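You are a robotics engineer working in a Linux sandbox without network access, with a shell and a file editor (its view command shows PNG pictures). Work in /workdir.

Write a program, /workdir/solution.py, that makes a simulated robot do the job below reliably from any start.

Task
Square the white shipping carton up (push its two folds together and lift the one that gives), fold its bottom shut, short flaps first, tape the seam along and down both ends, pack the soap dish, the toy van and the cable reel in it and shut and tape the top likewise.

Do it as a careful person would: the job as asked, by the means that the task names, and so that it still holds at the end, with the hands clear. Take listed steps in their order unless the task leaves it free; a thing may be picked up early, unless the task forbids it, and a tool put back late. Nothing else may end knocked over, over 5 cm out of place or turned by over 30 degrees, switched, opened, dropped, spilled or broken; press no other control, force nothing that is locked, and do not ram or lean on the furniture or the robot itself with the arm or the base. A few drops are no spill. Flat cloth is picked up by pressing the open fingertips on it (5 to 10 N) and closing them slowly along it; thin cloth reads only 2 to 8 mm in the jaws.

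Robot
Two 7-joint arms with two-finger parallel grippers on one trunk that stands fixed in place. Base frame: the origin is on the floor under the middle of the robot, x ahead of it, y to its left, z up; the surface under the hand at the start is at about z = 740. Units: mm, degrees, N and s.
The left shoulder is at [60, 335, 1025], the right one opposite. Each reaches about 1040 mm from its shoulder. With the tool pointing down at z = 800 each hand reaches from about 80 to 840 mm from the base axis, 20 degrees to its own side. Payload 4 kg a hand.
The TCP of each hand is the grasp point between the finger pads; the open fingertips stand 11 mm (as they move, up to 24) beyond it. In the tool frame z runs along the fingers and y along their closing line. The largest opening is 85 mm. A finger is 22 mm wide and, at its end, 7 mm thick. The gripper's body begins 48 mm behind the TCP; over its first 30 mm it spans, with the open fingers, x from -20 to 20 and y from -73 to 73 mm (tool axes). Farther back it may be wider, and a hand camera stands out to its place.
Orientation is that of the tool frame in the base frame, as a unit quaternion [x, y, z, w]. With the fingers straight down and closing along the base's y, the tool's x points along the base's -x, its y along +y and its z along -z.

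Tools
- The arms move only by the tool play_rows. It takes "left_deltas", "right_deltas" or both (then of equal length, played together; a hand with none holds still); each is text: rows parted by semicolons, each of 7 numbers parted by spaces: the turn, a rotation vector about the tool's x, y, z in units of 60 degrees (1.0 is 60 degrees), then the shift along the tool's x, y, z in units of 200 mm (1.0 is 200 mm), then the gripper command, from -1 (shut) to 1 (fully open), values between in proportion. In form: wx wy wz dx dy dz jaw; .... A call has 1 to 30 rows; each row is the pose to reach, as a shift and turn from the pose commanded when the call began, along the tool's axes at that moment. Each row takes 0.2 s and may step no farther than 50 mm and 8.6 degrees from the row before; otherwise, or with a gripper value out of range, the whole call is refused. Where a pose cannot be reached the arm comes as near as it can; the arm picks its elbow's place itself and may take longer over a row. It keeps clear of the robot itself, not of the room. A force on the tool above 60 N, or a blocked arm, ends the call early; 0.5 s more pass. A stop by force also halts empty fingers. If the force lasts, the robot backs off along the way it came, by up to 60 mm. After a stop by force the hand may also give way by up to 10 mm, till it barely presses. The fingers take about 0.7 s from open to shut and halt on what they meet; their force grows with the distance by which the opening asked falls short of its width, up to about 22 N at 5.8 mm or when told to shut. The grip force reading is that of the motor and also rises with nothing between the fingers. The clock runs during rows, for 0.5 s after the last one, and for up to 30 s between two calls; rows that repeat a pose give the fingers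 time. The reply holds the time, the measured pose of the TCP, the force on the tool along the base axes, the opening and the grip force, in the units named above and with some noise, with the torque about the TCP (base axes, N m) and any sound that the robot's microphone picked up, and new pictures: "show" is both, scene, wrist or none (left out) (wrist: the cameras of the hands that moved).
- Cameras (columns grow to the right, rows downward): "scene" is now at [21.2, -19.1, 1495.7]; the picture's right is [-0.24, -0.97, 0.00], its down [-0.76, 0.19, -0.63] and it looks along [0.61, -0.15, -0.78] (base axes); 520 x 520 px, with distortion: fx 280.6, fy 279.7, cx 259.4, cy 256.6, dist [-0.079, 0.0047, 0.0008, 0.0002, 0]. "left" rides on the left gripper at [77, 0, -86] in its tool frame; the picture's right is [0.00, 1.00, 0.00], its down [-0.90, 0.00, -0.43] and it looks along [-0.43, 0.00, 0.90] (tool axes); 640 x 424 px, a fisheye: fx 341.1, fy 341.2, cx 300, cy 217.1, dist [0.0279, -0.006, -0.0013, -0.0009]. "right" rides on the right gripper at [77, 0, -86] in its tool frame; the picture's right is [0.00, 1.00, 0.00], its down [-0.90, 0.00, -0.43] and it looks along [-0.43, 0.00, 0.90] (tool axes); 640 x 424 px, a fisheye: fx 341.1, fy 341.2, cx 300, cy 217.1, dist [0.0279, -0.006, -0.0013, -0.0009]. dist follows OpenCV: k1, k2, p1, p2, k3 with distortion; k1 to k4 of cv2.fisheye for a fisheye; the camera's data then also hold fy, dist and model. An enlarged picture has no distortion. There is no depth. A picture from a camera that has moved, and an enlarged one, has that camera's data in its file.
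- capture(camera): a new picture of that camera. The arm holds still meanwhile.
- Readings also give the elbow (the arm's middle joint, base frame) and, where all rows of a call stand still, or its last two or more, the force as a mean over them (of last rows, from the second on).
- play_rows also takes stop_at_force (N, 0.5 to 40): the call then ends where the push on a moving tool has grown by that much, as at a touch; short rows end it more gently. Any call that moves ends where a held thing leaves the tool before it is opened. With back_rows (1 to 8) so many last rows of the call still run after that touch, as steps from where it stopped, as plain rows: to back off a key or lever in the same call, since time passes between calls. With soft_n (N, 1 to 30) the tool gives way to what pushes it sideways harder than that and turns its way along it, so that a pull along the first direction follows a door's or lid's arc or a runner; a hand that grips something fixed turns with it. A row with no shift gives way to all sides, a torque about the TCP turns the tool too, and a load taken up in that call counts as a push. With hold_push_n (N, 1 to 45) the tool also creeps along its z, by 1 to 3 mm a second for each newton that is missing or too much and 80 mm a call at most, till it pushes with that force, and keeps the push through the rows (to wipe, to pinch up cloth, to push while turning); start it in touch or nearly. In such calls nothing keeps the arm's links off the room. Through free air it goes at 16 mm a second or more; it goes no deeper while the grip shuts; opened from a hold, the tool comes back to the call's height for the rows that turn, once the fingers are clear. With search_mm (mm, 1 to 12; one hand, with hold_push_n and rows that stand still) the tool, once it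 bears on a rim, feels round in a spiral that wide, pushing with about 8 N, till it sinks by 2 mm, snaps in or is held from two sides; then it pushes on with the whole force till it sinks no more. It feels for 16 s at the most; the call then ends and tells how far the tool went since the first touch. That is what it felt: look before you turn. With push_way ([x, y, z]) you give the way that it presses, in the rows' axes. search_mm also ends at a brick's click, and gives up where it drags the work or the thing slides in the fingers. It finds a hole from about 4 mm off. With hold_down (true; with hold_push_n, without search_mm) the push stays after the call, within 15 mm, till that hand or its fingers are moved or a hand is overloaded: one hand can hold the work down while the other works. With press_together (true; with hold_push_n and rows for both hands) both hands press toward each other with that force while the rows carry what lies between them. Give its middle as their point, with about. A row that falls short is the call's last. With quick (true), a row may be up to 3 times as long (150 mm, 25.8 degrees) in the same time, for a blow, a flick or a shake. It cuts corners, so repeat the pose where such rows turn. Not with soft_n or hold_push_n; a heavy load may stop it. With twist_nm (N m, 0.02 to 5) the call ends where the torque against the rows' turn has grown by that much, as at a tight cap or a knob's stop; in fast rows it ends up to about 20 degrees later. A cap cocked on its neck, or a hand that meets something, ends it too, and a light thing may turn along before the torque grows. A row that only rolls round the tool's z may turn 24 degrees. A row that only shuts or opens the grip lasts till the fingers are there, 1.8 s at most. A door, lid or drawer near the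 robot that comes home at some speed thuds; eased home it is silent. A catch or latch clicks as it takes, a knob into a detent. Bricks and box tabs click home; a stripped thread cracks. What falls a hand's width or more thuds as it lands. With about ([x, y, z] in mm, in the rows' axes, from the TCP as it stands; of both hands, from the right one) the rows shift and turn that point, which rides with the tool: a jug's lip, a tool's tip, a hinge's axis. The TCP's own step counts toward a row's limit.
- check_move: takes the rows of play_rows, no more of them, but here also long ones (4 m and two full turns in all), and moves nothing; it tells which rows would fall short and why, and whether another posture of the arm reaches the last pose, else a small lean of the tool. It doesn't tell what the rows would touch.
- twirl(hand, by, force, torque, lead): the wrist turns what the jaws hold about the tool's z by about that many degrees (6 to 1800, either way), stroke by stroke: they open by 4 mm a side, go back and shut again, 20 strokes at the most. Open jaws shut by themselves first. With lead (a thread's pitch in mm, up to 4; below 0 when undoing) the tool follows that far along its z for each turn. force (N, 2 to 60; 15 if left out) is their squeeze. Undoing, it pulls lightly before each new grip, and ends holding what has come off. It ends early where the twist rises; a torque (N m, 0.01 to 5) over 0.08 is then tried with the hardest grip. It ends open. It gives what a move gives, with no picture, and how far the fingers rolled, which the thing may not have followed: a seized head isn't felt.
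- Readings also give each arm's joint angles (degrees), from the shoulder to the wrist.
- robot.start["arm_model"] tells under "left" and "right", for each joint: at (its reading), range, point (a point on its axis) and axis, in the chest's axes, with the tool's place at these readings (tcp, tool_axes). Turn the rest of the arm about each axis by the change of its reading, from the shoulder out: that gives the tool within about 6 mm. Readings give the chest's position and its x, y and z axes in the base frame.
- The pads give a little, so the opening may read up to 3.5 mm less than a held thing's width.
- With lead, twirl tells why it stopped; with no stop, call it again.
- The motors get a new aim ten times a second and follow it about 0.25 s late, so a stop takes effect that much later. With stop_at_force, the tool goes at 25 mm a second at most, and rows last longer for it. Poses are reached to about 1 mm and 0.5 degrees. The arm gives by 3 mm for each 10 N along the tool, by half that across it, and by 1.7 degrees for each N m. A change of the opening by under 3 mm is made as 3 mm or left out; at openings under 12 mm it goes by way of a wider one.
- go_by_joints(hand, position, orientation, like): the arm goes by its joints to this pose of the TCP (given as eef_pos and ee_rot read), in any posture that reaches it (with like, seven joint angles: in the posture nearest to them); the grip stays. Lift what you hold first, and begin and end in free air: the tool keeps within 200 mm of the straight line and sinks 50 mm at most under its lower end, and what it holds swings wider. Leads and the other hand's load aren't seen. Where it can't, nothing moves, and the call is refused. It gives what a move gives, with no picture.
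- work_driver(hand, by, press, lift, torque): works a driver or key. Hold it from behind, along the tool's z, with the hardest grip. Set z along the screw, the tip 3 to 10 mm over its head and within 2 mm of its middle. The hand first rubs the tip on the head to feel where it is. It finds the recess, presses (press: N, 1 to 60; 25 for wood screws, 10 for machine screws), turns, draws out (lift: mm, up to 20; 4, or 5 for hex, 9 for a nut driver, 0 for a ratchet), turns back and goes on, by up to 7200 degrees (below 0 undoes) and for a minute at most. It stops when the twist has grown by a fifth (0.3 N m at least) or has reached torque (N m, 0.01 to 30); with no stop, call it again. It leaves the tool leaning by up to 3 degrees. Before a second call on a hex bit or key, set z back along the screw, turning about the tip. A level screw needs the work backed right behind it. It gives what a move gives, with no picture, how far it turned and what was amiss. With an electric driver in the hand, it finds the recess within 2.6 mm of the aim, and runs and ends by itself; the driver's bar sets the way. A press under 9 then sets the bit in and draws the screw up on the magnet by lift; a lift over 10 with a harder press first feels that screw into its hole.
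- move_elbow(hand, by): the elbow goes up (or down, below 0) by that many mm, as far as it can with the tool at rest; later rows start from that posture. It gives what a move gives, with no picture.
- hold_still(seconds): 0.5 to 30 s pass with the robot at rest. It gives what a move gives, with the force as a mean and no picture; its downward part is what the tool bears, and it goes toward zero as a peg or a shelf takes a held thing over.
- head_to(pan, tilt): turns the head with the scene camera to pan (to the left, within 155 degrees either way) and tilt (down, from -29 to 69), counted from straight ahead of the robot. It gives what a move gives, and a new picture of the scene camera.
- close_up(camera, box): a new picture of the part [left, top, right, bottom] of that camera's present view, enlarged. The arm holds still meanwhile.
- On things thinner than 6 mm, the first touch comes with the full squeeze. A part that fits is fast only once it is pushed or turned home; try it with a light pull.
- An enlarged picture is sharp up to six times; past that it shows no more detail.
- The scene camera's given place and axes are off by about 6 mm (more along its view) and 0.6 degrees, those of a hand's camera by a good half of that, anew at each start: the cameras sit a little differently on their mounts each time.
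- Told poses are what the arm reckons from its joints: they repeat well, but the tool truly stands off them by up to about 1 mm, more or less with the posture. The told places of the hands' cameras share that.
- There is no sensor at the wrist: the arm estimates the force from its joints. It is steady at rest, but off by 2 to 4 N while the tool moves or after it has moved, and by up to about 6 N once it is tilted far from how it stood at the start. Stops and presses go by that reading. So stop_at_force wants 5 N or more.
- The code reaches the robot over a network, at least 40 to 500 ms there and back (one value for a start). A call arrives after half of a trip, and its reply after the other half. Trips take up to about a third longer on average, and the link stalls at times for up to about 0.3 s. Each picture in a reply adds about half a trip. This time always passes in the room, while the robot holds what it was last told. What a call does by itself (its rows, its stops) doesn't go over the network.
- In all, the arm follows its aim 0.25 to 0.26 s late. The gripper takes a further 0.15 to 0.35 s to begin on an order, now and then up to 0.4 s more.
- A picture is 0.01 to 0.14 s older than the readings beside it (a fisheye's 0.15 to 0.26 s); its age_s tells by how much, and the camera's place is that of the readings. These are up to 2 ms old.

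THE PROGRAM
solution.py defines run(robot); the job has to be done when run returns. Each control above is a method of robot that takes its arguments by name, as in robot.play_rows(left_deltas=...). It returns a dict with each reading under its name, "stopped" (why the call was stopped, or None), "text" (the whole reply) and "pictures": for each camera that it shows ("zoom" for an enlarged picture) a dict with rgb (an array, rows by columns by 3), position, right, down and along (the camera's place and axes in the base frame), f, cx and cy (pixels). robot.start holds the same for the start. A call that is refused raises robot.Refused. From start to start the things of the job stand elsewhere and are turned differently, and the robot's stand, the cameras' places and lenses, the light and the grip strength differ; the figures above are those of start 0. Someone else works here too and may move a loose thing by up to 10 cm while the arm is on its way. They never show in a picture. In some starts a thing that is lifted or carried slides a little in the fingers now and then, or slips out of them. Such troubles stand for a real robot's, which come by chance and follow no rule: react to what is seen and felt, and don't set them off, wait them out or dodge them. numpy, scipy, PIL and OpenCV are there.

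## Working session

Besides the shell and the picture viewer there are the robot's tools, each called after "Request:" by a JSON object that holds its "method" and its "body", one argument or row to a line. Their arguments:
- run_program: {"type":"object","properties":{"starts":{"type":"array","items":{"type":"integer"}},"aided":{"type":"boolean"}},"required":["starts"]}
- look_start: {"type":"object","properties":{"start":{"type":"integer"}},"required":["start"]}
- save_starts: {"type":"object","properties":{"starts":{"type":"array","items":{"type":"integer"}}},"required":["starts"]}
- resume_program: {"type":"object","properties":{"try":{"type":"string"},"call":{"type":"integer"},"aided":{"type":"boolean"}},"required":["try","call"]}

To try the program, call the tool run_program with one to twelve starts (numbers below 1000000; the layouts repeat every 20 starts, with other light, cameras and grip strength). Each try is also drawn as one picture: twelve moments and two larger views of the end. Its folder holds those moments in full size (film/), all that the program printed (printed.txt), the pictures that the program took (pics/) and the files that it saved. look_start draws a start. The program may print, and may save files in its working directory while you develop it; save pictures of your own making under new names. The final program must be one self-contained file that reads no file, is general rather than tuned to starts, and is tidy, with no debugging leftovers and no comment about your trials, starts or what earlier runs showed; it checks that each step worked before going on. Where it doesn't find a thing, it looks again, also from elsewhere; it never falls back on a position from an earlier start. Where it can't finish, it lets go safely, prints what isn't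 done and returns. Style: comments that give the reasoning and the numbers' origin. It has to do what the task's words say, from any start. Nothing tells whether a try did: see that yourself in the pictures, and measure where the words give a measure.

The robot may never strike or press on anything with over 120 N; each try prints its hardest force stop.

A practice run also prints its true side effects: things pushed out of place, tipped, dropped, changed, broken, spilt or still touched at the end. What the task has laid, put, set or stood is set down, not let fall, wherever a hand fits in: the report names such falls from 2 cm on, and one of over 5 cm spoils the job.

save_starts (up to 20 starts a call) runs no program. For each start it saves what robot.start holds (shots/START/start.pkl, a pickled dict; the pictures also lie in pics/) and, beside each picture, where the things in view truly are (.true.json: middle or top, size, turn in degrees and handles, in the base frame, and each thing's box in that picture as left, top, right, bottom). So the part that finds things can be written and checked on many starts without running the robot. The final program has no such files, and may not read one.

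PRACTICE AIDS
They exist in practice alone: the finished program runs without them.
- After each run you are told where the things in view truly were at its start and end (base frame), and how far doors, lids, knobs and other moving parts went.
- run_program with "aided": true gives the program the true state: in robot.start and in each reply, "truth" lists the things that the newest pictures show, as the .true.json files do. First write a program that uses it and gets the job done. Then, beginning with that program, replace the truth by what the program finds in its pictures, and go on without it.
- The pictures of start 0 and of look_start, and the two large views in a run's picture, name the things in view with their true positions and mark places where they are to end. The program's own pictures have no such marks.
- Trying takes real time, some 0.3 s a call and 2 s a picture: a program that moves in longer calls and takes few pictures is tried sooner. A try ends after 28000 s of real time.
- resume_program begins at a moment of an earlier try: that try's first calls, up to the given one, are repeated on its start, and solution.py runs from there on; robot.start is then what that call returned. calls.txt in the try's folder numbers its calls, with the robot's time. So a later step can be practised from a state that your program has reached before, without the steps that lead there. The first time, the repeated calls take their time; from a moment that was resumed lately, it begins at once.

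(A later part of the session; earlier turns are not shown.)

```bash
cd /workdir; cat src/c_vision.py src/d_motion.py
```

```text
# ---------------------------------------------------------------- vision
# Every thing is found the same way: the outline that its shape would have in a picture
# is slid over a map of the thing's colour, coarsely at first, then edge by edge.

def ramp(value, low, high):
    return np.clip((value - low) / (high - low), 0, 1)


class View:
    """A picture, its camera, and maps of how well each pixel matches each colour."""

    def __init__(self, picture, error=(0, 0, 0)):
        self.camera = picture
        self.axes = np.array([picture[k] for k in ("right", "down", "along")], float)
        self.eye = picture["position"] - error @ self.axes
        rgb = cv2.GaussianBlur(np.asarray(picture["rgb"], np.float32), (0, 0), 0.7)
        red, green, blue = np.log(rgb + 8).transpose(2, 0, 1)
        # Log ratios don't change with shading. The wooden table, the warmest of the
        # large surfaces, serves as the reference for each camera's cast and gain.
        rg, gb, light = red - green, green - blue, rgb.max(axis=2)
        warmth = gb + rg / 2
        wood = light > 0.55 * np.percentile(light, 90)
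        likely = wood & (gb > 0.1) & (gb < 0.65) & (rg > -0.05) & (rg < 0.35)
        wood = likely if likely.sum() > 500 else wood
        wood = wood & (abs(warmth - np.percentile(warmth[wood], 75)) < 0.08)
        rg, gb = rg - np.median(rg[wood]), gb - np.median(gb[wood])
        warmth, light = gb + rg / 2, light / np.median(light[wood])
        # Each colour's limits lie about midway between it and its nearest neighbour.
        self.maps = {
            "wood": (abs(warmth) < 0.17) & (light > 0.4),
            "white": ramp(-warmth, 0.08, 0.23) * ramp(light, 0.4, 0.55) * ramp(rg, -0.45, -0.3),
            "blue": ramp(-rg - gb, 0.55, 0.85) * ramp(-gb, 0.36, 0.46),
            "teal": ramp(-rg, 0.35, 0.65) * ramp(abs(gb + 0.27), 0.24, 0.15),
            "red": ramp(rg, 0.4, 0.75) * ramp(gb, 0.2, 0.05),
            "yellow": (ramp(gb - rg, 0.08, 0.22) * ramp(gb, 0, 0.08)
                       * ramp(abs(rg + 0.075), 0.275, 0.175)),
            "brown": ramp(warmth, 0.03, 0.17),
            "dark": ramp(light, 0.7, 0.45),
        }

    def pixels(self, points):
        """Where points show in the picture, by OpenCV's two lens models."""
        camera, k = self.camera, self.camera["dist"]
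        x, y, z = np.moveaxis((points - self.eye) @ self.axes.T, -1, 0)
        if camera.get("model") == "fisheye":
            radius = np.hypot(x, y) + 1e-9
            t = np.arctan2(radius, z)
            t2 = t * t
            scale = t * (1 + t2 * (k[0] + t2 * (k[1] + t2 * (k[2] + t2 * k[3])))) / radius
            a, b = x * scale, y * scale
        else:
            a, b = x / np.maximum(z, 1), y / np.maximum(z, 1)
            r2 = np.minimum(a * a + b * b, 3)
            gain = 1 + r2 * (k[0] + r2 * (k[1] + r2 * k[4]))
            a, b = (a * gain + 2 * k[2] * a * b + k[3] * (r2 + 2 * a * a),
                    b * gain + k[2] * (r2 + 2 * b * b) + 2 * k[3] * a * b)
        return camera["cx"] + camera["f"] * a, camera["cy"] + camera["fy"] * b

    def sample(self, colour, points):
        """The colour's map at a 2-D array of points; NaN outside the picture."""
        columns, rows = self.pixels(points)
        return cv2.remap(self.maps[colour].astype(np.float32), columns.astype(np.float32),
                         rows.astype(np.float32), cv2.INTER_LINEAR, borderValue=np.nan)


def outline(view, solids, spacing):
    """Points on the outline of some convex solids, as the view sees them.

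    Returns the points, their outward directions, and the weights that make the points
    out of the solids' corners (so that they can follow a change of the shape).
    """
    corners = np.vstack(solids)
    sight = tool_axes(corners.mean(axis=0) - view.eye, view.axes[0])

    def flatten(points):
        seen = (points - view.eye) @ sight
        return (1000 * seen[:, :2] / np.maximum(seen[:, 2:], 1)).astype(np.float32)

    flat, first, hulls, weights, edges = flatten(corners), 0, [], [], []
    for solid in solids:
        ring = first + cv2.convexHull(flat[first:first + len(solid)], returnPoints=False)[:, 0]
        first += len(solid)
        hulls.append(flat[ring])
        for i, j in zip(ring, np.roll(ring, -1)):
            count = max(1, round(np.linalg.norm(corners[j] - corners[i]) / spacing))
            for t in (np.arange(count) + 0.5) / count:
                weights.append(np.zeros(len(corners)))
                weights[-1][[i, j]] = 1 - t, t
                edges.append(corners[j] - corners[i])
    weights = np.array(weights)
    points = weights @ corners
    outward = unit(np.cross(edges, points - view.eye))
    free = np.array([all(cv2.pointPolygonTest(hull, tuple(map(float, p)), False) < 0
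                         for hull in hulls) for p in flatten(points + 5 * outward)])
    return points[free], outward[free], weights[free]


def search(views, thing, guess, reach):
    """The place within reach of a guess at which the outline best parts the thing's
    colour from its surroundings. Probes 7 mm to either side bridge the 10 mm grid."""
    steps = np.arange(-reach, reach + 1, 10.0)
    shifts = np.array([(x, y, 0) for x in steps for y in steps])
    best, found = -1, guess
    for place in thing.variants(guess):
        score = np.zeros(len(shifts))
        for view in views:
            points, outward, _ = outline(view, thing.solids(place), thing.spacing)
            inner, outer = (view.sample(thing.colour, shifts[:, None] + points + side * outward)
                            for side in (-7, 7))
            score += np.nan_to_num(inner - outer).mean(axis=1)
        if score.max() > best:
            best, found = score.max(), place
            found[:2] += shifts[score.argmax(), :2]
    return found


def refine(views, thing, place):
    """Least-squares fit of the outline to the edges next to it.

    Returns the place, and the share of the outline in view that lies on an edge.
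    """
    place = np.array(place, float)
    for window in (14, 10, 7, 7):
        offsets = np.arange(-window - 2, window + 3.0)
        corners = np.vstack(thing.solids(place))
        moves = [np.vstack(thing.solids(place + d)) - corners for d in np.eye(len(place))]
        slopes, errors, in_view = [], [], 0
        for view in views:
            points, outward, weights = outline(view, thing.solids(place), thing.spacing / 2)
            profile = view.sample(thing.colour,
                                  points[:, None] + offsets[:, None] * outward[:, None])
            seen = ~np.isnan(profile).any(axis=1)
            fall = np.nan_to_num(profile[:, :-4] - profile[:, 4:])
            peak = np.maximum(fall - 0.8 * fall.max(axis=1, keepdims=True), 0) + 1e-9
            edge = seen & (fall.max(axis=1) > 0.35)
            errors.append((peak @ offsets[2:-2] / peak.sum(axis=1))[edge])
            slopes.append(np.stack([(weights @ m * outward).sum(axis=1) for m in moves], 1)[edge])
            in_view += seen.sum()
        slopes, errors = np.vstack(slopes), np.concatenate(errors)
        change = np.zeros(len(place))
        for _ in range(5):      # stray edges lose their weight; what no edge shows stays put
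            trusted = slopes.T / (1 + ((errors - slopes @ change) / 4) ** 2)
            change = np.linalg.solve(trusted @ slopes + 0.3 * np.eye(len(place)), trusted @ errors)
        place += change
    return place, (abs(errors - slopes @ change) < 5).sum() / max(in_view, 20)


def fit(views, thing, guess, reach):
    return refine(views, thing, search(views, thing, guess, reach))


def locate(views, thing, guess, reach):
    """The thing's place within reach of a guess, or None if the views don't show it."""
    place, share = fit(views, thing, guess, reach)
    return place if share > thing.enough else None


# ---------------------------------------------------------------- motion

Pose = namedtuple("Pose", "position axes opening")      # of a hand's TCP

SHOULDER = {"left": vec(60, 335, 1025), "right": vec(60, -335, 1025)}
HIGH = TABLE + 310      # here the fingers clear the open carton (243) and the leaflet (265)
PAD = 11                # half a finger's width
ROW_TIME, ROW_TURN, ROWS = 0.2, 8.3, 30     # the limits of play_rows, less a margin
WRIST, REACH = 310, 690     # from the wrist to the TCP, and to the shoulder (735 when straight)
# The hand high up at its own side, the elbow up and outward. Both arms' joints read alike.
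USUAL_JOINTS = (-38, 6, -32, 82, 4, 95, 0)


def fingertip(opening):
    """How far the fingertips stand beyond the TCP. They swing on links of 57 mm."""
    return np.sqrt(57 ** 2 - max(opening / 2 - 6.3, 0) ** 2) - 33


def tips_at(point, axes, opening=0, edge=0):
    """The pose with the fingertips at a point: their middle, or with edge = +1 or -1
    their edge on the camera's side or on the other."""
    return Pose(point - axes @ vec(edge * PAD, 0, fingertip(opening)), axes, opening)


def leaning(toward, tilt, camera):
    """Tool axes: fingers down, the wrist leaning one way, the camera on a given side."""
    c, s = cos_sin(tilt)
    return tool_axes(-Z * c - toward * s, camera)


def moved(pose, by):
    return pose._replace(position=pose.position + by)


def all_moved(poses, by):
    return {hand: moved(pose, by) for hand, pose in poses.items()}


def apart(pose, other):
    """In mm and in degrees."""
    return (np.linalg.norm(other.position - pose.position),
            np.linalg.norm(turn_of(pose.axes.T @ other.axes)))


def lifted(hand, pose, height):
    """The pose raised to a height, and drawn in as far as the arm's reach calls for."""
    pose = moved(pose, Z * max(0, height - pose.position[2]))
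    x, y, z = pose.position - WRIST * pose.axes[:, 2] - SHOULDER[hand]
    excess = np.hypot(x, y) - np.sqrt(max(REACH ** 2 - z ** 2, 0))
    return moved(pose, -max(0, excess) * unit(vec(x, y, 0)))


def camera_side(hand, point, wanted):
    """The heading next to the wanted one that a hand's camera can take at a point.
    The last joint meets its stops where the camera faces the arm's own shoulder."""
    off = wrap(wanted - heading_of(SHOULDER[hand] - point))
    return wanted + np.copysign(max(0, 35 - abs(off)), off)


def between(start, end, speed, roll=0):
    """A function from 0..1 to the poses on the way, and the rows that the way needs.
    Of the two ways to roll the hand about its fingers it takes the one nearer to roll."""
    _, _, z, w = Rotation.from_matrix(start.axes.T @ end.axes).as_quat()
    roll += wrap(np.degrees(2 * np.arctan2(z, w)) - roll)
    swing = turn_of(start.axes.T @ end.axes @ turn_by(-roll * Z))
    shift = end.position - start.position
    rows = max(np.linalg.norm(shift) / (speed * ROW_TIME),
               np.hypot(np.linalg.norm(swing), roll) / ROW_TURN)

    def pose_at(t):
        axes = start.axes @ turn_by(t * swing) @ turn_by(t * roll * Z)
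        return Pose(start.position + t * shift, axes, end.opening)

    return pose_at, max(1, int(np.ceil(rows - 1e-3)))


class Hands:
    """Moves the hands from pose to pose, and keeps the robot's latest readings."""

    def __init__(self, robot):
        self.robot, self.readings = robot, dict(robot.start)
        self.aim = {hand: self.pose(hand) for hand in HANDS}    # as last commanded
        self.laden = set()      # the hands that hold something in their jaws
        self.heard = ""         # all sounds so far
        self.camera_error = {hand: self.calibrate(hand) for hand in HANDS}
        self.camera_error["scene"] = vec(0, 0, 0)

    def calibrate(self, hand):
        """A hand's camera may sit 10 mm off its told place. The open fingers in its first
        picture show by how much, along that picture's axes."""
        view, fingers = View(self.robot.start["pictures"][hand]), Fingers(self.pose(hand))
        shift, share = refine([view], fingers, refine([view], fingers, vec(0, 0, 0))[0])
        return view.axes @ fingers.hand.axes @ shift * (share > fingers.enough)

    def call(self, control, **arguments):
        try:
            reply = getattr(self.robot, control)(**arguments)
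        except self.robot.Refused as refusal:
            raise Trouble(f"{control} was refused: {refusal}") from refusal
        self.readings.update(reply)
        self.heard += "".join(re.findall(r"heard:(.*)", reply["text"]))
        return reply

    def read(self, hand, name):
        return np.array(self.readings[f"{hand}_{name}"], float)

    def pose(self, hand):
        axes = Rotation.from_quat(self.read(hand, "ee_rot")).as_matrix()
        return Pose(self.read(hand, "eef_pos"), axes, float(self.read(hand, "grip_width")))

    def held_back(self, hand):
        """How far the hand stands off its aim. The arm is a spring of about 1.6 N/mm."""
        return self.read(hand, "eef_pos") - self.aim[hand].position

    def resync(self, hand):
        self.aim[hand] = self.pose(hand)._replace(opening=self.aim[hand].opening)

    def wait(self, seconds):
        self.call("hold_still", seconds=seconds)

    def look(self, *cameras):
        self.wait(0.5)      # a picture is up to 0.26 s older than its camera's place
        return [View(self.call("capture", camera=name)["pictures"][name], self.camera_error[name])
                for name in cameras]

    def rows_through(self, stations):
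        used = [hand for hand in HANDS if any(hand in s for s in stations if isinstance(s, dict))]
        rows, speed = [{hand: self.aim[hand] for hand in used}], 200
        for station in stations:
            if isinstance(station, dict):
                ways = {hand: between(pose, station.get(hand, pose), speed)
                        for hand, pose in rows[-1].items()}
                count = max(needed for _, needed in ways.values())
                rows += [{hand: pose_at((k + 1) / count) for hand, (pose_at, _) in ways.items()}
                         for k in range(count)]
            else:
                speed = station
        return rows[1:]

    def deltas(self, hand, rows):
        start = self.aim[hand]
        return ";".join(" ".join(f"{value:.5f}" for value in (
            *turn_of(start.axes.T @ row[hand].axes) / 60,
            *(row[hand].position - start.position) @ start.axes / 200,
            np.clip(row[hand].opening / 42.5 - 1, -1, 1))) for row in rows)

    def go(self, *stations, **options):
        """Moves through stations, each a dict of poses by hand. A number among them sets
        the speed in mm/s from there on. Returns whether stop_at_force ended the move."""
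        rows = self.rows_through(stations)
        while rows:
            batch = rows[:ROWS]
            deltas = {f"{hand}_deltas": self.deltas(hand, batch) for hand in batch[0]}
            reply = self.call("play_rows", **deltas, **options)
            self.aim.update(batch[-1])
            stop = reply["stopped"] or "".join(re.findall(r".*out of reach.*", reply["text"]))
            if not stop:
                rows = rows[ROWS:]
                continue
            for hand in HANDS:      # a stop makes the measured poses the commanded ones
                self.resync(hand)
            if "as much as was asked" in stop:
                return True
            if "left the tool" not in stop:
                raise (OutOfReach if "out of reach" in stop else Trouble)(stop)
            if any(f"{hand} hand" in stop for hand in self.laden):
                raise Trouble(stop)
            # Half-open fingers that stop pressing on card are taken for a lost grip.
            rows = self.rows_through(rows[int(re.search(r"row (\d+)", stop)[1]) - 1:])
        return False

    def grip(self, hand, opening):
        """Opens or shuts a hand, and returns the opening that it came to."""
        self.go({hand: self.aim[hand]._replace(opening=opening)})
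        self.wait(0.5)
        return self.pose(hand).opening

    def pose_from(self, hand, joints):
        """The pose that goes with some joint angles, by the robot's own model of the arm."""
        arm = self.robot.start["arm_model"][hand]
        position, axes = np.array(arm["tcp"]), np.transpose(arm["tool_axes"])
        for k in reversed(range(len(joints))):
            turn = turn_by(np.multiply(arm["axis"][k], joints[k] - arm["at"][k]))
            position, axes = arm["point"][k] + turn @ (position - arm["point"][k]), turn @ axes
        chest = np.transpose(self.readings["chest axes"])
        return Pose(self.readings["chest position"] + chest @ position, chest @ axes,
                    self.aim[hand].opening)

    def unwind(self, hand, height=HIGH + 100):
        """Leads an arm that the rows have wound up back to its usual posture, high above
        the table. go_by_joints may find no long way, so it gets steps of 35 degrees."""
        with suppress(OutOfReach):
            self.go(240, {hand: lifted(hand, self.aim[hand], height)})
        start = self.read(hand, "joint angles")
        count = int(abs(start - USUAL_JOINTS).max() / 35) + 1
        for joints in np.linspace(start, USUAL_JOINTS, count + 1)[1:]:
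            pose = self.pose_from(hand, joints)
            self.call("go_by_joints", hand=hand, position=pose.position.tolist(),
                      orientation=Rotation.from_matrix(pose.axes).as_quat().tolist(),
                      like=joints.tolist())
            self.aim[hand] = pose

    def roll_needed(self, hand, goal):
        """The roll to a pose that doesn't take the camera past the last joint's stops."""
        def rolled(pose, elbow):
            x, y, _ = (elbow - pose.position) @ pose.axes
            return -heading_of((x, y)) % 360

        usual_elbow = SHOULDER[hand] * vec(2.5, 1.15, 1.3)      # above it, a little out
        return rolled(goal, usual_elbow) - rolled(self.aim[hand], self.read(hand, "elbow"))

    def way_over(self, goals, height):
        """Stations up to a height, across, and down to the goals."""
        up = {hand: lifted(hand, self.aim[hand], height) for hand in goals}
        ways = {hand: between(up[hand], lifted(hand, goal, height), 235,
                              self.roll_needed(hand, goal)) for hand, goal in goals.items()}
        count = max(needed for _, needed in ways.values())
        return [up, *({hand: pose_at((k + 1) / count) for hand, (pose_at, _) in ways.items()}
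                      for k in range(count)), goals]

    def travel(self, goals, height=HIGH):
        """Takes the hands to their goals; by way of a safe height, unless these are near."""
        near = all(max(apart(self.aim[hand], goal)) < 30 for hand, goal in goals.items())
        try:
            self.go(240, *([goals] if near else self.way_over(goals, height)))
        except OutOfReach:      # a joint has met its stop
            for hand in goals:
                self.unwind(hand, max(height, HIGH) + 60)
            self.go(240, *self.way_over(goals, height))
        # After a stop the robot's own aim isn't quite known. In free air it shows.
        for hand in goals:
            mm, degrees = apart(self.pose(hand), self.aim[hand])
            if mm > 2.5 or degrees > 1.5:
                self.wait(0.5)
                self.resync(hand)
                self.go({hand: goals[hand]})

    def park(self, *hands):
        """Out of the head camera's way and of each other's, and in the usual posture."""
        self.travel({hand: self.pose_from(hand, USUAL_JOINTS) for hand in hands})
        for hand in hands:
            if abs(self.read(hand, "joint angles") - USUAL_JOINTS).max() > 30:
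                self.unwind(hand)

    def retreat(self):
        """Draws each hand back along its fingers, which frees it from any contact."""
        with suppress(OutOfReach):
            self.go(60, {hand: moved(pose, -40 * pose.axes[:, 2])
                         for hand, pose in self.aim.items()})
```

```bash
cd /workdir; cat src/e_scene.py src/g_tape.py
```

```text
# ---------------------------------------------------------------- keeping track of things

class Scene:
    """Finds things, and checks before each grasp that they are still where they were."""

    def __init__(self, hands):
        self.hands = hands
        self.views = []         # from the hands, at the last approach

    def overview(self, pan=5):
        self.hands.park(*(hand for hand in HANDS if hand not in self.hands.laden))
        self.hands.call("head_to", pan=pan, tilt=58)
        return self.hands.look("scene")

    def find(self, thing, guess, reach=280):
        """Looks with the head: ahead, to either side, and then together with the hands."""
        for pan in (5, 30, -25):
            place = locate(self.overview(pan), thing, guess, reach)
            if place is not None:
                return place
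        hand = "left" if guess[1] > 0 else "right"
        if hand not in self.hands.laden:
            above = vec(np.clip(guess[0], 380, 560), guess[1], TABLE + 380)
            self.hands.travel({hand: Pose(above, tool_axes(-Z, X), 85)})
            place = locate(self.hands.look(hand), thing, guess, reach)
        if place is None:
            raise Trouble(f"the {thing.name} is not to be seen")
        return place

    def approach(self, thing, place, stance):
        """Brings hands to stance(place), and returns the place that their cameras show.
        If the thing has been moved meanwhile, the hands follow it."""
        for _ in range(5):
            poses = stance(place)
            self.hands.travel(poses)
            self.views = self.hands.look(*poses)
            seen = locate(self.views, thing, place, 120)
            if seen is not None and np.linalg.norm(seen[:2] - place[:2]) < 25:
                return seen
            place = self.find(thing, place, 150) if seen is None else seen
        raise Trouble(f"the {thing.name} does not stay in one place")


def clutter(view, flat_place, points):
    """Which points of the table are taken by anything but the flat carton."""
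    origin, along, across = table_frame(flat_place)
    on_carton = ((abs((points - origin) @ along + SIDE) < END + SIDE + 12)
                 & (abs((points - origin) @ across) < OPEN + 12))
    return ~on_carton & ~(view.sample("wood", points) > 0.5)


def free_spot(view, flat_place, wanted, xs, ys, room):
    """Of the spots at xs and ys, the one next to the wanted one that has bare table
    round it. Room is (to the front, to the back, to either side)."""
    spots = block(xs, ys, (TABLE,))
    patch = block(range(-room[0], room[1] + 1, 10), range(-room[2], room[2] + 1, 10), (0,))
    taken = clutter(view, flat_place, spots[:, None] + patch).mean(axis=1)
    return spots[np.argmin(3000 * taken + np.linalg.norm(spots[:, :2] - wanted, axis=1)), :2]


# ---------------------------------------------------------------- taping

ROLLER = vec(141.5, -50.5, 0)   # its axle, in the gun's frame
ROLLER_RADIUS = 12
HANDLE = vec(-40, -17, 3)       # where the fingers close, just behind the roll
# Held there, the gun can turn nose down in the jaws till its handle rests against the hand.
# It is worked like that: it is steady, and it keeps the wrist away from the shoulder.
SEATED, SEATED_AT = 38, vec(-52, -17, -5)
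GUN_HIGH = HIGH + 120           # the drooping nose hangs that far under the fingertips
# How far the held gun gives at its roller, in mm/N: along the handle, and across it.
GIVE = vec(1 / 1.5, 1 / 0.38)
# A face of the carton: the way to press on it (along the seam, upward), the force, and the
# step in mm by which to feel for it. Tape takes from 4 N on; 8 N on a wall open the jaws.
Face = namedtuple("Face", "way force step")
FIRST_WALL = Face(vec(1, 0), 5.2, 2)
SEAM = Face(vec(0, -1), 6.5, 1.5)
LAST_WALL = Face(vec(-1, 0), 5.2, 2)


def hand_on_gun(droop):
    """The TCP and the tool's axes in the gun's frame, at a droop of its nose."""
    share = np.clip(droop / SEATED, 0, 1)
    return HANDLE + share * (SEATED_AT - HANDLE), turn_by(-droop * Y) @ tool_axes(-Z, -X)


class HeldGun(Thing):
    """The gun in a hand. Its place is (x, y, droop, z), with x, y and z counted from where
    that droop would put it: they take up the camera's error and any slide in the jaws."""

    def __init__(self, hand):
        super().__init__(GUN.name, GUN.colour, GUN.shape, range(-24, 31, 6))
        self.hand = hand

    def points(self, points, droop):
        tcp, axes = hand_on_gun(droop)
        return self.hand.position + (points - tcp) @ axes @ self.hand.axes.T

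    def solids(self, place):
        return [self.points(solid - GUN_HALF * Z, place[2]) + place[[0, 1, 3]]
                for solid in self.shape]


class TapeGun:
    """The left hand works the gun while the right hand holds the flaps down."""

    # Above the carton and side-on to the head, with the gun's nose toward the right hand.
    SHOWN = Pose(vec(380, 120, 1150), tool_axes(-Z, heading(105)), 0)

    def __init__(self, hands, scene, carton):
        self.hands, self.scene, self.carton = hands, scene, carton
        self.home = None        # where it belongs
        self.at_home = True
        self.droop, self.jaws = 0, 0
        self.free = None        # the force reading with the roller out of touch
        self.felt = vec(0, 0)   # how much farther the carton is felt: along the seam and the gun
        self.strips = 0         # laid on the present seam

    # ------------------------------------------------------------ taking it, putting it back

    @staticmethod
    def grasp_pose(place, height=0, opening=55, droop=0):
        """The upright hand on the gun. With a droop, only its nose is on the table."""
        origin, along, across = table_frame(place)
        nose = vec(150, 0, -GUN_HALF)
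        from_nose = turn_by(droop * Y) @ (hand_on_gun(droop)[0] - nose)
        point = origin + (from_nose + (nose[0], 0, height)) @ [along, across, Z]
        return {"left": Pose(point, tool_axes(-Z, -along), opening)}

    def fetch(self):
        hands = self.hands
        place = self.home if self.at_home else self.scene.find(GUN, self.home, 450)
        for _ in range(3):
            place = self.scene.approach(GUN, place, lambda place: self.grasp_pose(place, 190, 85))
            hands.go(self.grasp_pose(place, 45))
            blocked = hands.go(self.grasp_pose(place), stop_at_force=12)
            if not blocked and 18 < hands.grip("left", 0) < 26:     # the handle reads 22
                break
            hands.grip("left", 55)
        else:
            raise Trouble("the tape gun's handle was not caught")
        if self.at_home:
            self.home, self.at_home = place, False
        self.droop = SEATED
        hands.laden.add("left")
        hands.go(75, self.grasp_pose(place, 150, 0))

    def seat(self):
        """A weak grip lets the gun droop by its own weight. Else the right hand presses on
        the roll's side till the handle meets the left hand."""
        hands, held, nose = self.hands, HeldGun(self.SHOWN), -self.SHOWN.axes[:, 0]

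        def finger(droop, gap=0):
            point = held.points(vec(75, 9.5, 28 + gap), droop)
            return {"right": tips_at(point, leaning(nose, 30, nose))}

        for force in (6, 8, 10, None):
            hands.travel({"left": self.SHOWN}, GUN_HIGH)
            seen = locate(self.scene.overview(), held, vec(0, 0, 20, 0), 30)
            if seen is None:
                raise Trouble("the tape gun is not to be seen in the hand")
            self.droop, self.jaws = seen[2], hands.pose("left").opening
            if self.droop > SEATED - 5:
                return
            if force:
                hands.travel(finger(self.droop, 30), self.SHOWN.position[2] + 60)
                hands.go(*(finger(droop) for droop in np.linspace(self.droop, SEATED + 8, 8)),
                         stop_at_force=force)
                hands.go(finger(SEATED, 50))
        raise Trouble("the tape gun does not settle in the hand")

    def put_back(self):
        """Nose first, and then down round the nose till the gun lies flat."""
        hands = self.hands
        hands.unwind("left", GUN_HIGH + 60)     # taping leaves the wrist turned over
        hands.travel(self.grasp_pose(self.home, 25, 0, self.droop), GUN_HIGH)
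        hands.go(*(self.grasp_pose(self.home, 0, 0, droop)
                   for droop in np.linspace(self.droop, 0, 7)), stop_at_force=20)
        hands.laden.discard("left")
        self.at_home = True
        hands.grip("left", 55)
        hands.go(self.grasp_pose(self.home, 120))

    # ------------------------------------------------------------ laying tape

    def roller_at(self, u, z, pitch, push=(0, 0)):
        """The pose that puts the roller on the seam's line, u along it from the middle and
        z above the shut flaps. The gun points up by pitch from the way along the seam.
        Push is the force that the roller is to press with, along the seam and upward."""
        centre, along, across = self.carton.frame()
        c, s = cos_sin(pitch)
        gun = np.column_stack([along * c + Z * s, along * s - Z * c, across])
        force = along * push[0] + Z * push[1]
        roller = (centre + along * (u + self.felt[0]) + Z * (SHUT + z) + gun[:, 0] * self.felt[1]
                  + gun[:, :2] @ (GIVE * (force @ gun[:, :2])))
        tcp, axes = hand_on_gun(self.droop)
        return {"left": Pose(roller + gun @ (tcp - ROLLER), gun @ axes, 0)}

    def holder_at(self, u, z, aside=0, opening=70, place=None):
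        """The right hand's fingertips, one on each long flap."""
        centre, along, across = self.carton.frame(place)
        point = centre + along * u + Z * (SHUT + z) - across * aside
        return {"right": tips_at(point, tool_axes(-Z, along), opening)}

    def hold_down(self, u):
        """13 mm of overtravel gives 15 N, which shuts the flaps and pins the carton."""
        self.hands.go(self.holder_at(u, 50, opening=60), 80, self.holder_at(u, 5, opening=60),
                      30, self.holder_at(u, -13, opening=60))
        if not 4 < self.hands.held_back("right")[2] < 16:
            raise Trouble("the flaps do not lie flat under the hand")

    def pressing(self, face):
        way = face.way @ [self.carton.frame()[1], Z]
        return (self.free - self.hands.read("left", "force")) @ way

    def roll(self, face, spots, landing=True):
        """Rolls over spots 20 mm apart. Tape comes off the roll with a rip at about each.

        Till that is heard the roller goes in step by step, but to little more than its
        force, and not so far that the gun prises the jaws open. When it lands on a face it
        begins eight steps short, and allows for the force reading's error.
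        """
        hands, deeper = self.hands, face.step * face.way * (1, -1)
        if landing:
            self.free = hands.read("left", "force")
            self.felt = self.felt - 8 * deeper
        for number, spot in enumerate(spots):
            most = face.force + (2.5 if landing and number == 0 else 0.5)
            since = len(hands.heard)
            for steps in range(22):
                hands.go(30, self.roller_at(*spot, face.way * face.force))
                if "rip" in hands.heard[since:]:
                    self.felt = self.felt + deeper * (steps > 0)
                    break
                if self.pressing(face) > most or hands.pose("left").opening > self.jaws + 1.5:
                    self.felt = self.felt - deeper * (steps > 0)
                    break
                self.felt = self.felt + deeper
            else:
                raise Trouble("the roller does not meet the carton")

    def cut(self, u, z, since):
        """Raising the handle brings the blade down on the tape, which parts with a snap."""
        for pitch in (-140, -132, -126, -121, -116, -111):
            if "snap" in self.hands.heard[since:] or self.pressing(LAST_WALL) > 12:
                break
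            self.hands.go(30, self.roller_at(u, z, pitch, (-3, 0)))
        return "snap" in self.hands.heard[since:]

    def lay_strip(self):
        """One strip: up the right end wall, along the seam and down the left end wall.

        The gun's handle keeps away from the holding hand: it stands at -80 degrees at first
        and at -149 in the end, 20 degrees short of where the blade touches. The roller
        would catch on the card's edges, so it passes them without touching.
        """
        hands, at, carton = self.hands, self.roller_at, self.carton
        wall, top = END + CARD + ROLLER_RADIUS, ROLLER_RADIUS
        self.felt = vec(0, 0)
        hands.travel(at(-wall - 22, 60, -82), GUN_HIGH)
        carton.approach(lambda place: self.holder_at(68, 130, opening=85, place=place))
        self.hold_down(68)
        hands.go(100, at(-wall - 22, 60, -82), at(-wall - 22, -50, -80))
        self.roll(FIRST_WALL, [(-wall, z, -80) for z in (-50, -30, -11)])
        hands.go(30, at(-wall - 4, -11, -80), at(-wall - 4, 14, -80), at(-110, 28, -75),
                 at(-90, 28, -70))
        self.roll(SEAM, [(u, top, -70) for u in (-90, -70, -50, -30)])
        carton.shape = Box(carton.shape.centre, 90, 90)
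        # The tape now holds the flaps. The right hand goes round the gun, to its other side.
        hands.go(60, self.holder_at(68, 10), 200, self.holder_at(68, 60),
                 self.holder_at(68, 60, 135), self.holder_at(-70, 60, 135))
        self.roll(SEAM, [(u, top, -74 - 0.6 * (u + 20)) for u in range(-10, 71, 20)], False)
        hands.go(self.holder_at(-70, 60))
        self.hold_down(-70)
        self.roll(SEAM, [(90, top, -130)], False)
        hands.go(40, at(98, 20, -135), at(wall, 20, -142), at(wall + 14, 5, -149),
                 at(wall + 14, -13, -149))
        since = len(hands.heard)
        self.roll(LAST_WALL, [(wall, z, -149) for z in (-13, -31, -50)])
        parted = self.cut(wall, -52, since)
        hands.go(60, at(wall + 30, -52, -125), 150, at(wall + 40, 70, -115))
        hands.go(60, self.holder_at(-70, 10), 200, self.holder_at(-70, 80))
        self.strips += 1
        if not parted:
            raise Trouble("the tape was not cut")

    def inspect(self):
        """Looks at the brown strip from both ends. It is laid 60 mm down each wall; after
        a second strip, over half of that will do."""
        def stance(place):
            return {hand: moved(pose, 60 * Z)._replace(opening=85)
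                    for hand, pose in carton.flap_poses(place, True, 0, 30).items()}

        def taped(view, us, zs):
            """A fit to that one view takes out the error of its camera."""
            centre, along, across = carton.frame(refine([view], carton.shape, carton.place)[0])
            lines = [centre + block(us, (aside,), SHUT + vec(*zs)) @ [along, across, Z]
                     for aside in (-10, 0, 10)]
            return (view.sample("brown", np.array(lines)) > 0.5).any(axis=0)

        carton = self.carton
        carton.place = self.scene.approach(carton.shape, carton.place, stance)
        depths = (-15, -35, -57) if self.strips == 1 else (-15, -35)
        for view, side in zip(self.scene.views, (1, -1)):
            if not taped(view, [side * (END + CARD)], depths).all():
                raise Trouble("the tape does not reach down an end")
        if not np.any([taped(view, range(-90, 91, 20), [0]) for view in self.scene.views], 0).all():
            raise Trouble("the tape does not cover the seam")

    def tape(self):
        self.hands.park(*HANDS)
        self.fetch()
        self.seat()
        self.lay_strip()
        self.hands.park("right")
        self.put_back()
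        self.hands.park("left")
        self.inspect()
        self.strips = 0
```

```bash
cd /workdir; cat src/f_carton.py
```

```text
# ---------------------------------------------------------------- the carton

class Carton:
    """Squares, moves, turns and folds the carton, and knows its shape and its place."""

    def __init__(self, hands, scene):
        self.hands, self.scene = hands, scene
        self.shape, self.place = Tube(), None
        self.berth = None       # where it is to stand for the present step

    def frame(self, place=None):
        """The centre, the way to the left hand's end, and the way to the near long wall."""
        origin, along, across = table_frame(self.place if place is None else place)
        return origin + Z * self.shape.centre, along, across

    def is_at(self, place, mm, degrees):
        off = self.place[:3] - place[:3]
        return np.linalg.norm(off[:2]) < mm and abs(off[2]) < degrees

    def approach(self, stance):
        """A place that the hands have set is truer than a picture, unless that is far off.
        Away from its berth there may be no room to work on the carton."""
        seen = self.scene.approach(self.shape, self.place, stance)
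        if not self.is_at(seen, 7, 4):
            self.place = seen
        if self.berth is not None and not self.is_at(self.berth, 25, 8):
            raise Trouble("the carton has been moved")

    # ------------------------------------------------------------ squaring

    def fold_poses(self, place, offset, angle, squeeze, left_tilt=9, slide=0, floor=(0, 0)):
        """Shut fingers with a pad's corner in the groove of each fold.

        The groove is 3.3 mm above the table. The left fold stays there while the right
        one swings about the far edge of the lower wall. The squeeze is the overtravel of
        each hand along the diagonal; slide moves the whole carton to the right.
        """
        origin, along, across = table_frame(place)
        origin = origin + across * offset - along * slide
        c, s = cos_sin(angle)
        left = origin + along * 100 + Z * 3.3
        right = origin - along * (100 + 140 * c) + Z * (3.3 + 140 * s)
        # A leaning pad stands on its outer corner, which lifts the inner one.
        lift = max(0, 2 * PAD * cos_sin(left_tilt)[1] - 3)
        return {"left": tips_at(left - along * squeeze + Z * (lift + floor[0]),
                                leaning(along, left_tilt, along), edge=-1),
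                "right": tips_at(right + unit(left - right) * squeeze + Z * floor[1],
                                 leaning(-along, 20, -along), edge=-1)}

    def feel_table(self, poses):
        """How much higher than in these poses each hand finds the table."""
        hands = self.hands
        hands.go(all_moved(poses, 14 * Z))
        hands.go(all_moved(poses, -12 * Z), stop_at_force=6)
        hands.go(15, all_moved({hand: hands.aim[hand] for hand in HANDS}, -4 * Z))
        floor = [hands.pose(hand).position[2] - poses[hand].position[2] + 0.3 for hand in HANDS]
        if abs(floor[0] - floor[1]) > 3.5 or min(hands.held_back(hand)[2] for hand in HANDS) < 1:
            raise Trouble("the fingers did not come down on bare table")
        return floor

    def open_up(self, offset):
        """Pushes the folds together and lifts the right one till the walls are upright."""
        hands = self.hands
        self.place = self.scene.approach(self.shape, self.place, lambda place: all_moved(
            self.fold_poses(place, offset, max(place[3], 2), -14), 130 * Z))
        flat = self.place[3] < 12
        start = 2 if flat else min(self.place[3], 85)

        def at(*arguments):
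            return self.fold_poses(self.place, offset, *arguments, floor=floor)

        floor = (0, 0)
        if flat:
            floor = self.feel_table(at(2, -14))
        hands.go(100, at(start, -14), 25, at(start, 0))
        # 20 mm of overtravel is about 30 N, which the first degrees need. Later 3 N do.
        for angles in ((2, 4, 8, 14, 22, 30), range(35, 91, 5)):
            hands.go(18 if angles[0] < 30 else 40, *(
                at(angle, np.interp(angle, (2, 8, 14, 22, 30, 35), (20, 21, 14, 8, 5, 3)),
                   np.interp(angle, (30, 90), (9, 21)), np.interp(angle, (30, 90), (0, 70)))
                for angle in angles if angle >= start or angle == angles[-1] > start))
        # With 3 mm of overtravel downward the right hand holds the walls up alone.
        upright = at(90, 2, 21, 70)
        hands.go(10, {"left": upright["left"], "right": moved(upright["right"], -3 * Z)})
        _, along, _ = self.frame()
        self.place = vec(*(self.place[:2] - 70 * along[:2]), self.place[2], 90)
        clear = moved(upright["left"], 25 * along + 8 * Z)
        hands.go({"left": clear}, {"left": moved(clear, 20 * along + 170 * Z)},
                 {"left": self.on_back_wall(90, 30)}, 100, {"left": self.on_back_wall(90, 4)},
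                 12, {"left": self.on_back_wall(90, -7)},
                 75, {"right": moved(upright["right"], 60 * unit(140 * Z - 200 * along))})

    def on_back_wall(self, angle, gap):
        """Half-open left fingers on the upper wall, 25 mm from the fold that was lifted."""
        origin, along, _ = table_frame(self.place)
        c, s = cos_sin(angle)
        point = origin - along * (55 + 140 * c) + Z * (6.5 + 140 * s + gap)
        return tips_at(point, leaning(along, 15, along), 50, edge=1)

    def overfold(self, start, end, dwell):
        """Drags the upper wall on to an angle, lets the creases creep, and eases it back."""
        def at(angle, gaps):
            return {"left": self.on_back_wall(angle, np.interp(angle, (100, 125), gaps))}

        self.hands.go(40, *(at(angle, (-7, -3)) for angle in np.linspace(start, end, 12)))
        self.hands.wait(dwell)
        self.hands.go(40, *(at(angle, (2, -1)) for angle in np.linspace(end, 90, 10)),
                      150, {"left": self.on_back_wall(90, 60)})

    def square(self, offset):
        """The creases spring back by 50 degrees. Held at their limit of 135 for some
        seconds, they come to rest at 90."""
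        for dwell in (10, 20, 30, None):
            self.place = self.scene.find(self.shape, self.place, 180)
            angle = self.place[3]
            if 85 < angle < 100:
                self.shape, self.place = Lying(OPEN), self.place[:3]
                return
            if dwell and angle < 65:
                self.open_up(offset)
                self.overfold(90, 135, dwell)
            elif dwell and angle < 90:
                self.hands.travel({"left": self.on_back_wall(angle, 25)})
                self.hands.go(25, {"left": self.on_back_wall(angle, -7)})
                self.overfold(angle, 135, dwell)
        raise Trouble(f"the walls stand at {angle:.0f} degrees")

    # ------------------------------------------------------------ moving and turning

    def pinch_poses(self, place, gap):
        """Shut fingertips on the two end walls, above the centre of gravity."""
        centre, along, _ = self.frame(place)
        return {hand: tips_at(centre + side * along * (END + CARD + gap) + 25 * Z,
                              leaning(side * along, 18, along), edge=-side)
                for hand, side in zip(HANDS, (1, -1))}

    def squeeze(self, poses_at, gap):
        """Closes both hands on the end walls, and checks that the carton is between them."""
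        self.hands.go(120, poses_at(12), 25, poses_at(gap))
        left, right = (self.hands.held_back(hand) for hand in HANDS)
        if not 3 < (left - right) @ self.frame()[1] < 22:
            raise Trouble("the hands did not meet the carton's end walls")

    def bring_to(self, berth):
        """Lifts the carton just off the table between two fingertips, and sets it there."""
        if self.berth is berth:
            return
        at, self.berth = self.pinch_poses, None
        self.approach(lambda place: all_moved(at(place, 25), 130 * Z))
        if not self.is_at(berth, 12, 4):
            self.hands.go(at(self.place, 20))
            self.squeeze(lambda gap: at(self.place, gap), -5)       # about 8 N
            way = [all_moved(at(place, -5), 12 * Z) for place in np.linspace(self.place, berth, 9)]
            self.hands.go(30, way[0], 70, *way[1:], 25, all_moved(way[-1], -13 * Z),
                          40, at(berth, 12), 200, all_moved(at(berth, 25), 60 * Z))
            self.place = berth
        self.berth = berth

    def clamp_poses(self, place, height, roll, gap):
        """Half-open fingers on the end walls, leaning out by 50 degrees, and rolled about
        the carton's length. Their two tips make the carton follow the roll."""
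        origin, along, _ = table_frame(place)
        up = turn_by(roll * along) @ Z
        point = origin + Z * height + up * 28       # keeps the hands off the table
        return {hand: tips_at(point + side * along * (END + CARD + gap),
                              tool_axes(-side * along - 0.84 * up, up), 40, edge=1)
                for hand, side in zip(HANDS, (1, -1))}

    def roll_over(self, before, after, rolls):
        """Turns the carton about its length, from one height of its centre to another."""
        def at(height, roll, gap):
            return self.clamp_poses(self.place, height, roll, gap)

        self.hands.go(at(before + 30, 10, 30), at(before + 30, rolls[0], 30),
                      at(before, rolls[0], 25))
        self.squeeze(lambda gap: at(before, rolls[0], gap), -6)         # about 9 N
        # The carton's corners swing on a circle; the centre stays so high that they clear.
        steps = np.linspace(0, 90, 13)
        way = [at(before * cos_sin(a)[0] + after * cos_sin(a)[1] + 10, roll, -6)
               for a, roll in zip(steps, np.linspace(*rolls, len(steps)))]
        self.hands.go(40, way[0], 100, *way[1:], 25, at(after - 3, rolls[1], -6),
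                      40, at(after, rolls[1], 25), 200, at(after + 60, 10, 45))

    def quarter_turn(self, after, away):
        """Turns the carton's upper side away from the robot or toward it, and looks from
        the ends whether it has come to its new shape. The wrists reach from a roll of
        -38 degrees (toward the robot) to +52."""
        def stance(place, shape):
            return all_moved(self.clamp_poses(place, shape.centre, 0, 40), 110 * Z)

        def likeness(shape):
            """Part of the wrong shape fits too, but only some centimetres aside."""
            place, share = fit(views, shape, self.place, 80)
            return share - np.linalg.norm(place[:2] - self.place[:2]) / 100

        before = self.shape
        self.approach(lambda place: stance(place, before))
        try:
            self.roll_over(before.centre, after.centre, (-38, 52) if away else (52, -38))
        except Trouble:
            self.hands.retreat()
        self.hands.travel(stance(self.place, after), TABLE)
        views = self.hands.look(*HANDS)
        self.shape = max((before, after), key=likeness)
        if self.shape is before:
            raise Trouble("the carton did not turn")

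    # ------------------------------------------------------------ flaps

    def flap_poses(self, place, short, angle, gap=0):
        """A shut fingertip on the outer face of each short or long flap. The two push
        against each other, so the light carton stays where it is."""
        centre, along, across = self.frame(place)
        if short:       # upright toward the end, to dip into the carton
            way, half, hinge, tilt = along, END, SHORT_HINGE, np.interp(angle, (60, 120), (15, 0))
        else:           # leaning toward the end, when the fingertips come close together
            way, half, hinge, tilt = across, SIDE, LONG_HINGE, np.interp(angle, (0, 60), (10, 25))
        c, s = cos_sin(angle)
        poses = {}
        for hand, out in zip(HANDS, (way, -way)):
            point, normal = centre + out * (half - 49 * s) + Z * (hinge + 49 * c), out * c + Z * s
            camera = camera_side(hand, centre + out * half, heading_of(out))
            axes = leaning(out, tilt, heading(camera))
            stand_off = CARD + gap + abs(normal @ axes[:, :2]) @ (PAD, 7)
            poses[hand] = tips_at(point + normal * stand_off, axes)
        return poses

    def push_on_flaps(self):
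        return max(np.linalg.norm(self.hands.read(hand, "force")) for hand in HANDS)

    def fold_short_flaps(self, dwell=10):
        """They spring back by 55 degrees, and have to rest flat for the long ones to
        pass over them. So they are folded far into the carton, and held there."""
        def at(angle, gap=0):
            return self.flap_poses(self.place, True, angle, gap)

        self.approach(lambda place: all_moved(self.flap_poses(place, True, 0, 30), 90 * Z))
        self.hands.go(at(0, 25), 100, *(at(angle) for angle in np.linspace(0, 152, 20)))
        self.hands.wait(dwell)
        self.hands.go(100, *(at(angle) for angle in np.linspace(152, 80, 9)), 200, at(80, 60))
        self.shape = Box(self.shape.centre, 90, self.shape.long)

    def fold_long_flaps(self):
        """Folds them flat for a while. They rise to about 50 degrees again, which is low
        enough for one hand to press both down."""
        def at(angle, gap=0, place=None):
            return self.flap_poses(self.place if place is None else place, False, angle, gap)

        self.approach(lambda place: all_moved(at(0, 70, place), 90 * Z))
        # From outside and below the tips, so that flaps which lean outward are caught too.
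        self.hands.go(all_moved(at(0, 70), -22 * Z), 120, all_moved(at(0, 5), -15 * Z),
                      *(at(angle) for angle in (0, 7, 14, 21)))
        for angle in (26, 32):
            self.hands.go(60, at(angle))
            if self.push_on_flaps() > 18:       # free flaps take 7 N
                self.hands.go(at(0, 25))
                return False
        self.hands.go(100, *(at(angle) for angle in np.linspace(37.5, 90, 8)), 10, at(90, -4))
        flat = all(1.5 < self.hands.held_back(hand)[2] < 7.5 for hand in HANDS)
        self.hands.wait(10)
        self.hands.go(100, *(at(angle) for angle in np.linspace(90, 37.5, 8)), 200, at(37.5, 40))
        self.shape = Box(self.shape.centre, 90, 50)
        if not flat:
            raise Trouble("the long flaps did not both lie flat")
        return True

    def shut_long_flaps(self):
        """Where they run against the short flaps' edges, those are folded in once more."""
        for dwell in (20, 30):
            if self.fold_long_flaps():
                return
            self.fold_short_flaps(dwell)
        if not self.fold_long_flaps():
            raise Trouble("the long flaps do not pass over the short ones")

    def spread_long_flaps(self):
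        """Bends them outward, because the hand with its camera is wider than the carton.
        Both cameras face the robot, away from what stands behind."""
        def at(angle, gap=0, place=None):
            centre, _, across = self.frame(place)
            c, s = cos_sin(angle)
            poses = {}
            for hand, out, tilt in zip(HANDS, (-across, across), (15 * c, 25)):
                camera = camera_side(hand, centre + out * SIDE, heading_of(across))
                axes, normal = leaning(out, tilt, heading(camera)), Z * s - out * c
                reach = np.interp(angle, (0, 40), (57, 40))     # away from the flap's tip
                point = centre + out * (SIDE + reach * s) + Z * (LONG_HINGE + reach * c)
                stand_off = CARD + gap + abs(normal @ axes[:, :2]) @ (PAD, 7)
                poses[hand] = tips_at(point + normal * stand_off, axes)
            return poses

        self.approach(lambda place: all_moved(at(0, 0, place), 110 * Z))
        self.hands.go(all_moved(at(0, 12), 30 * Z), 80, at(0, 12),
                      *(at(angle) for angle in np.linspace(0, 80, 11)))
        self.hands.wait(2)
        self.hands.go(100, *(at(angle) for angle in np.linspace(80, 30, 7)),
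                      200, all_moved(at(30), 70 * Z))
        self.shape = Box(self.shape.centre, 0, -40)
        self.hands.park("left")
```

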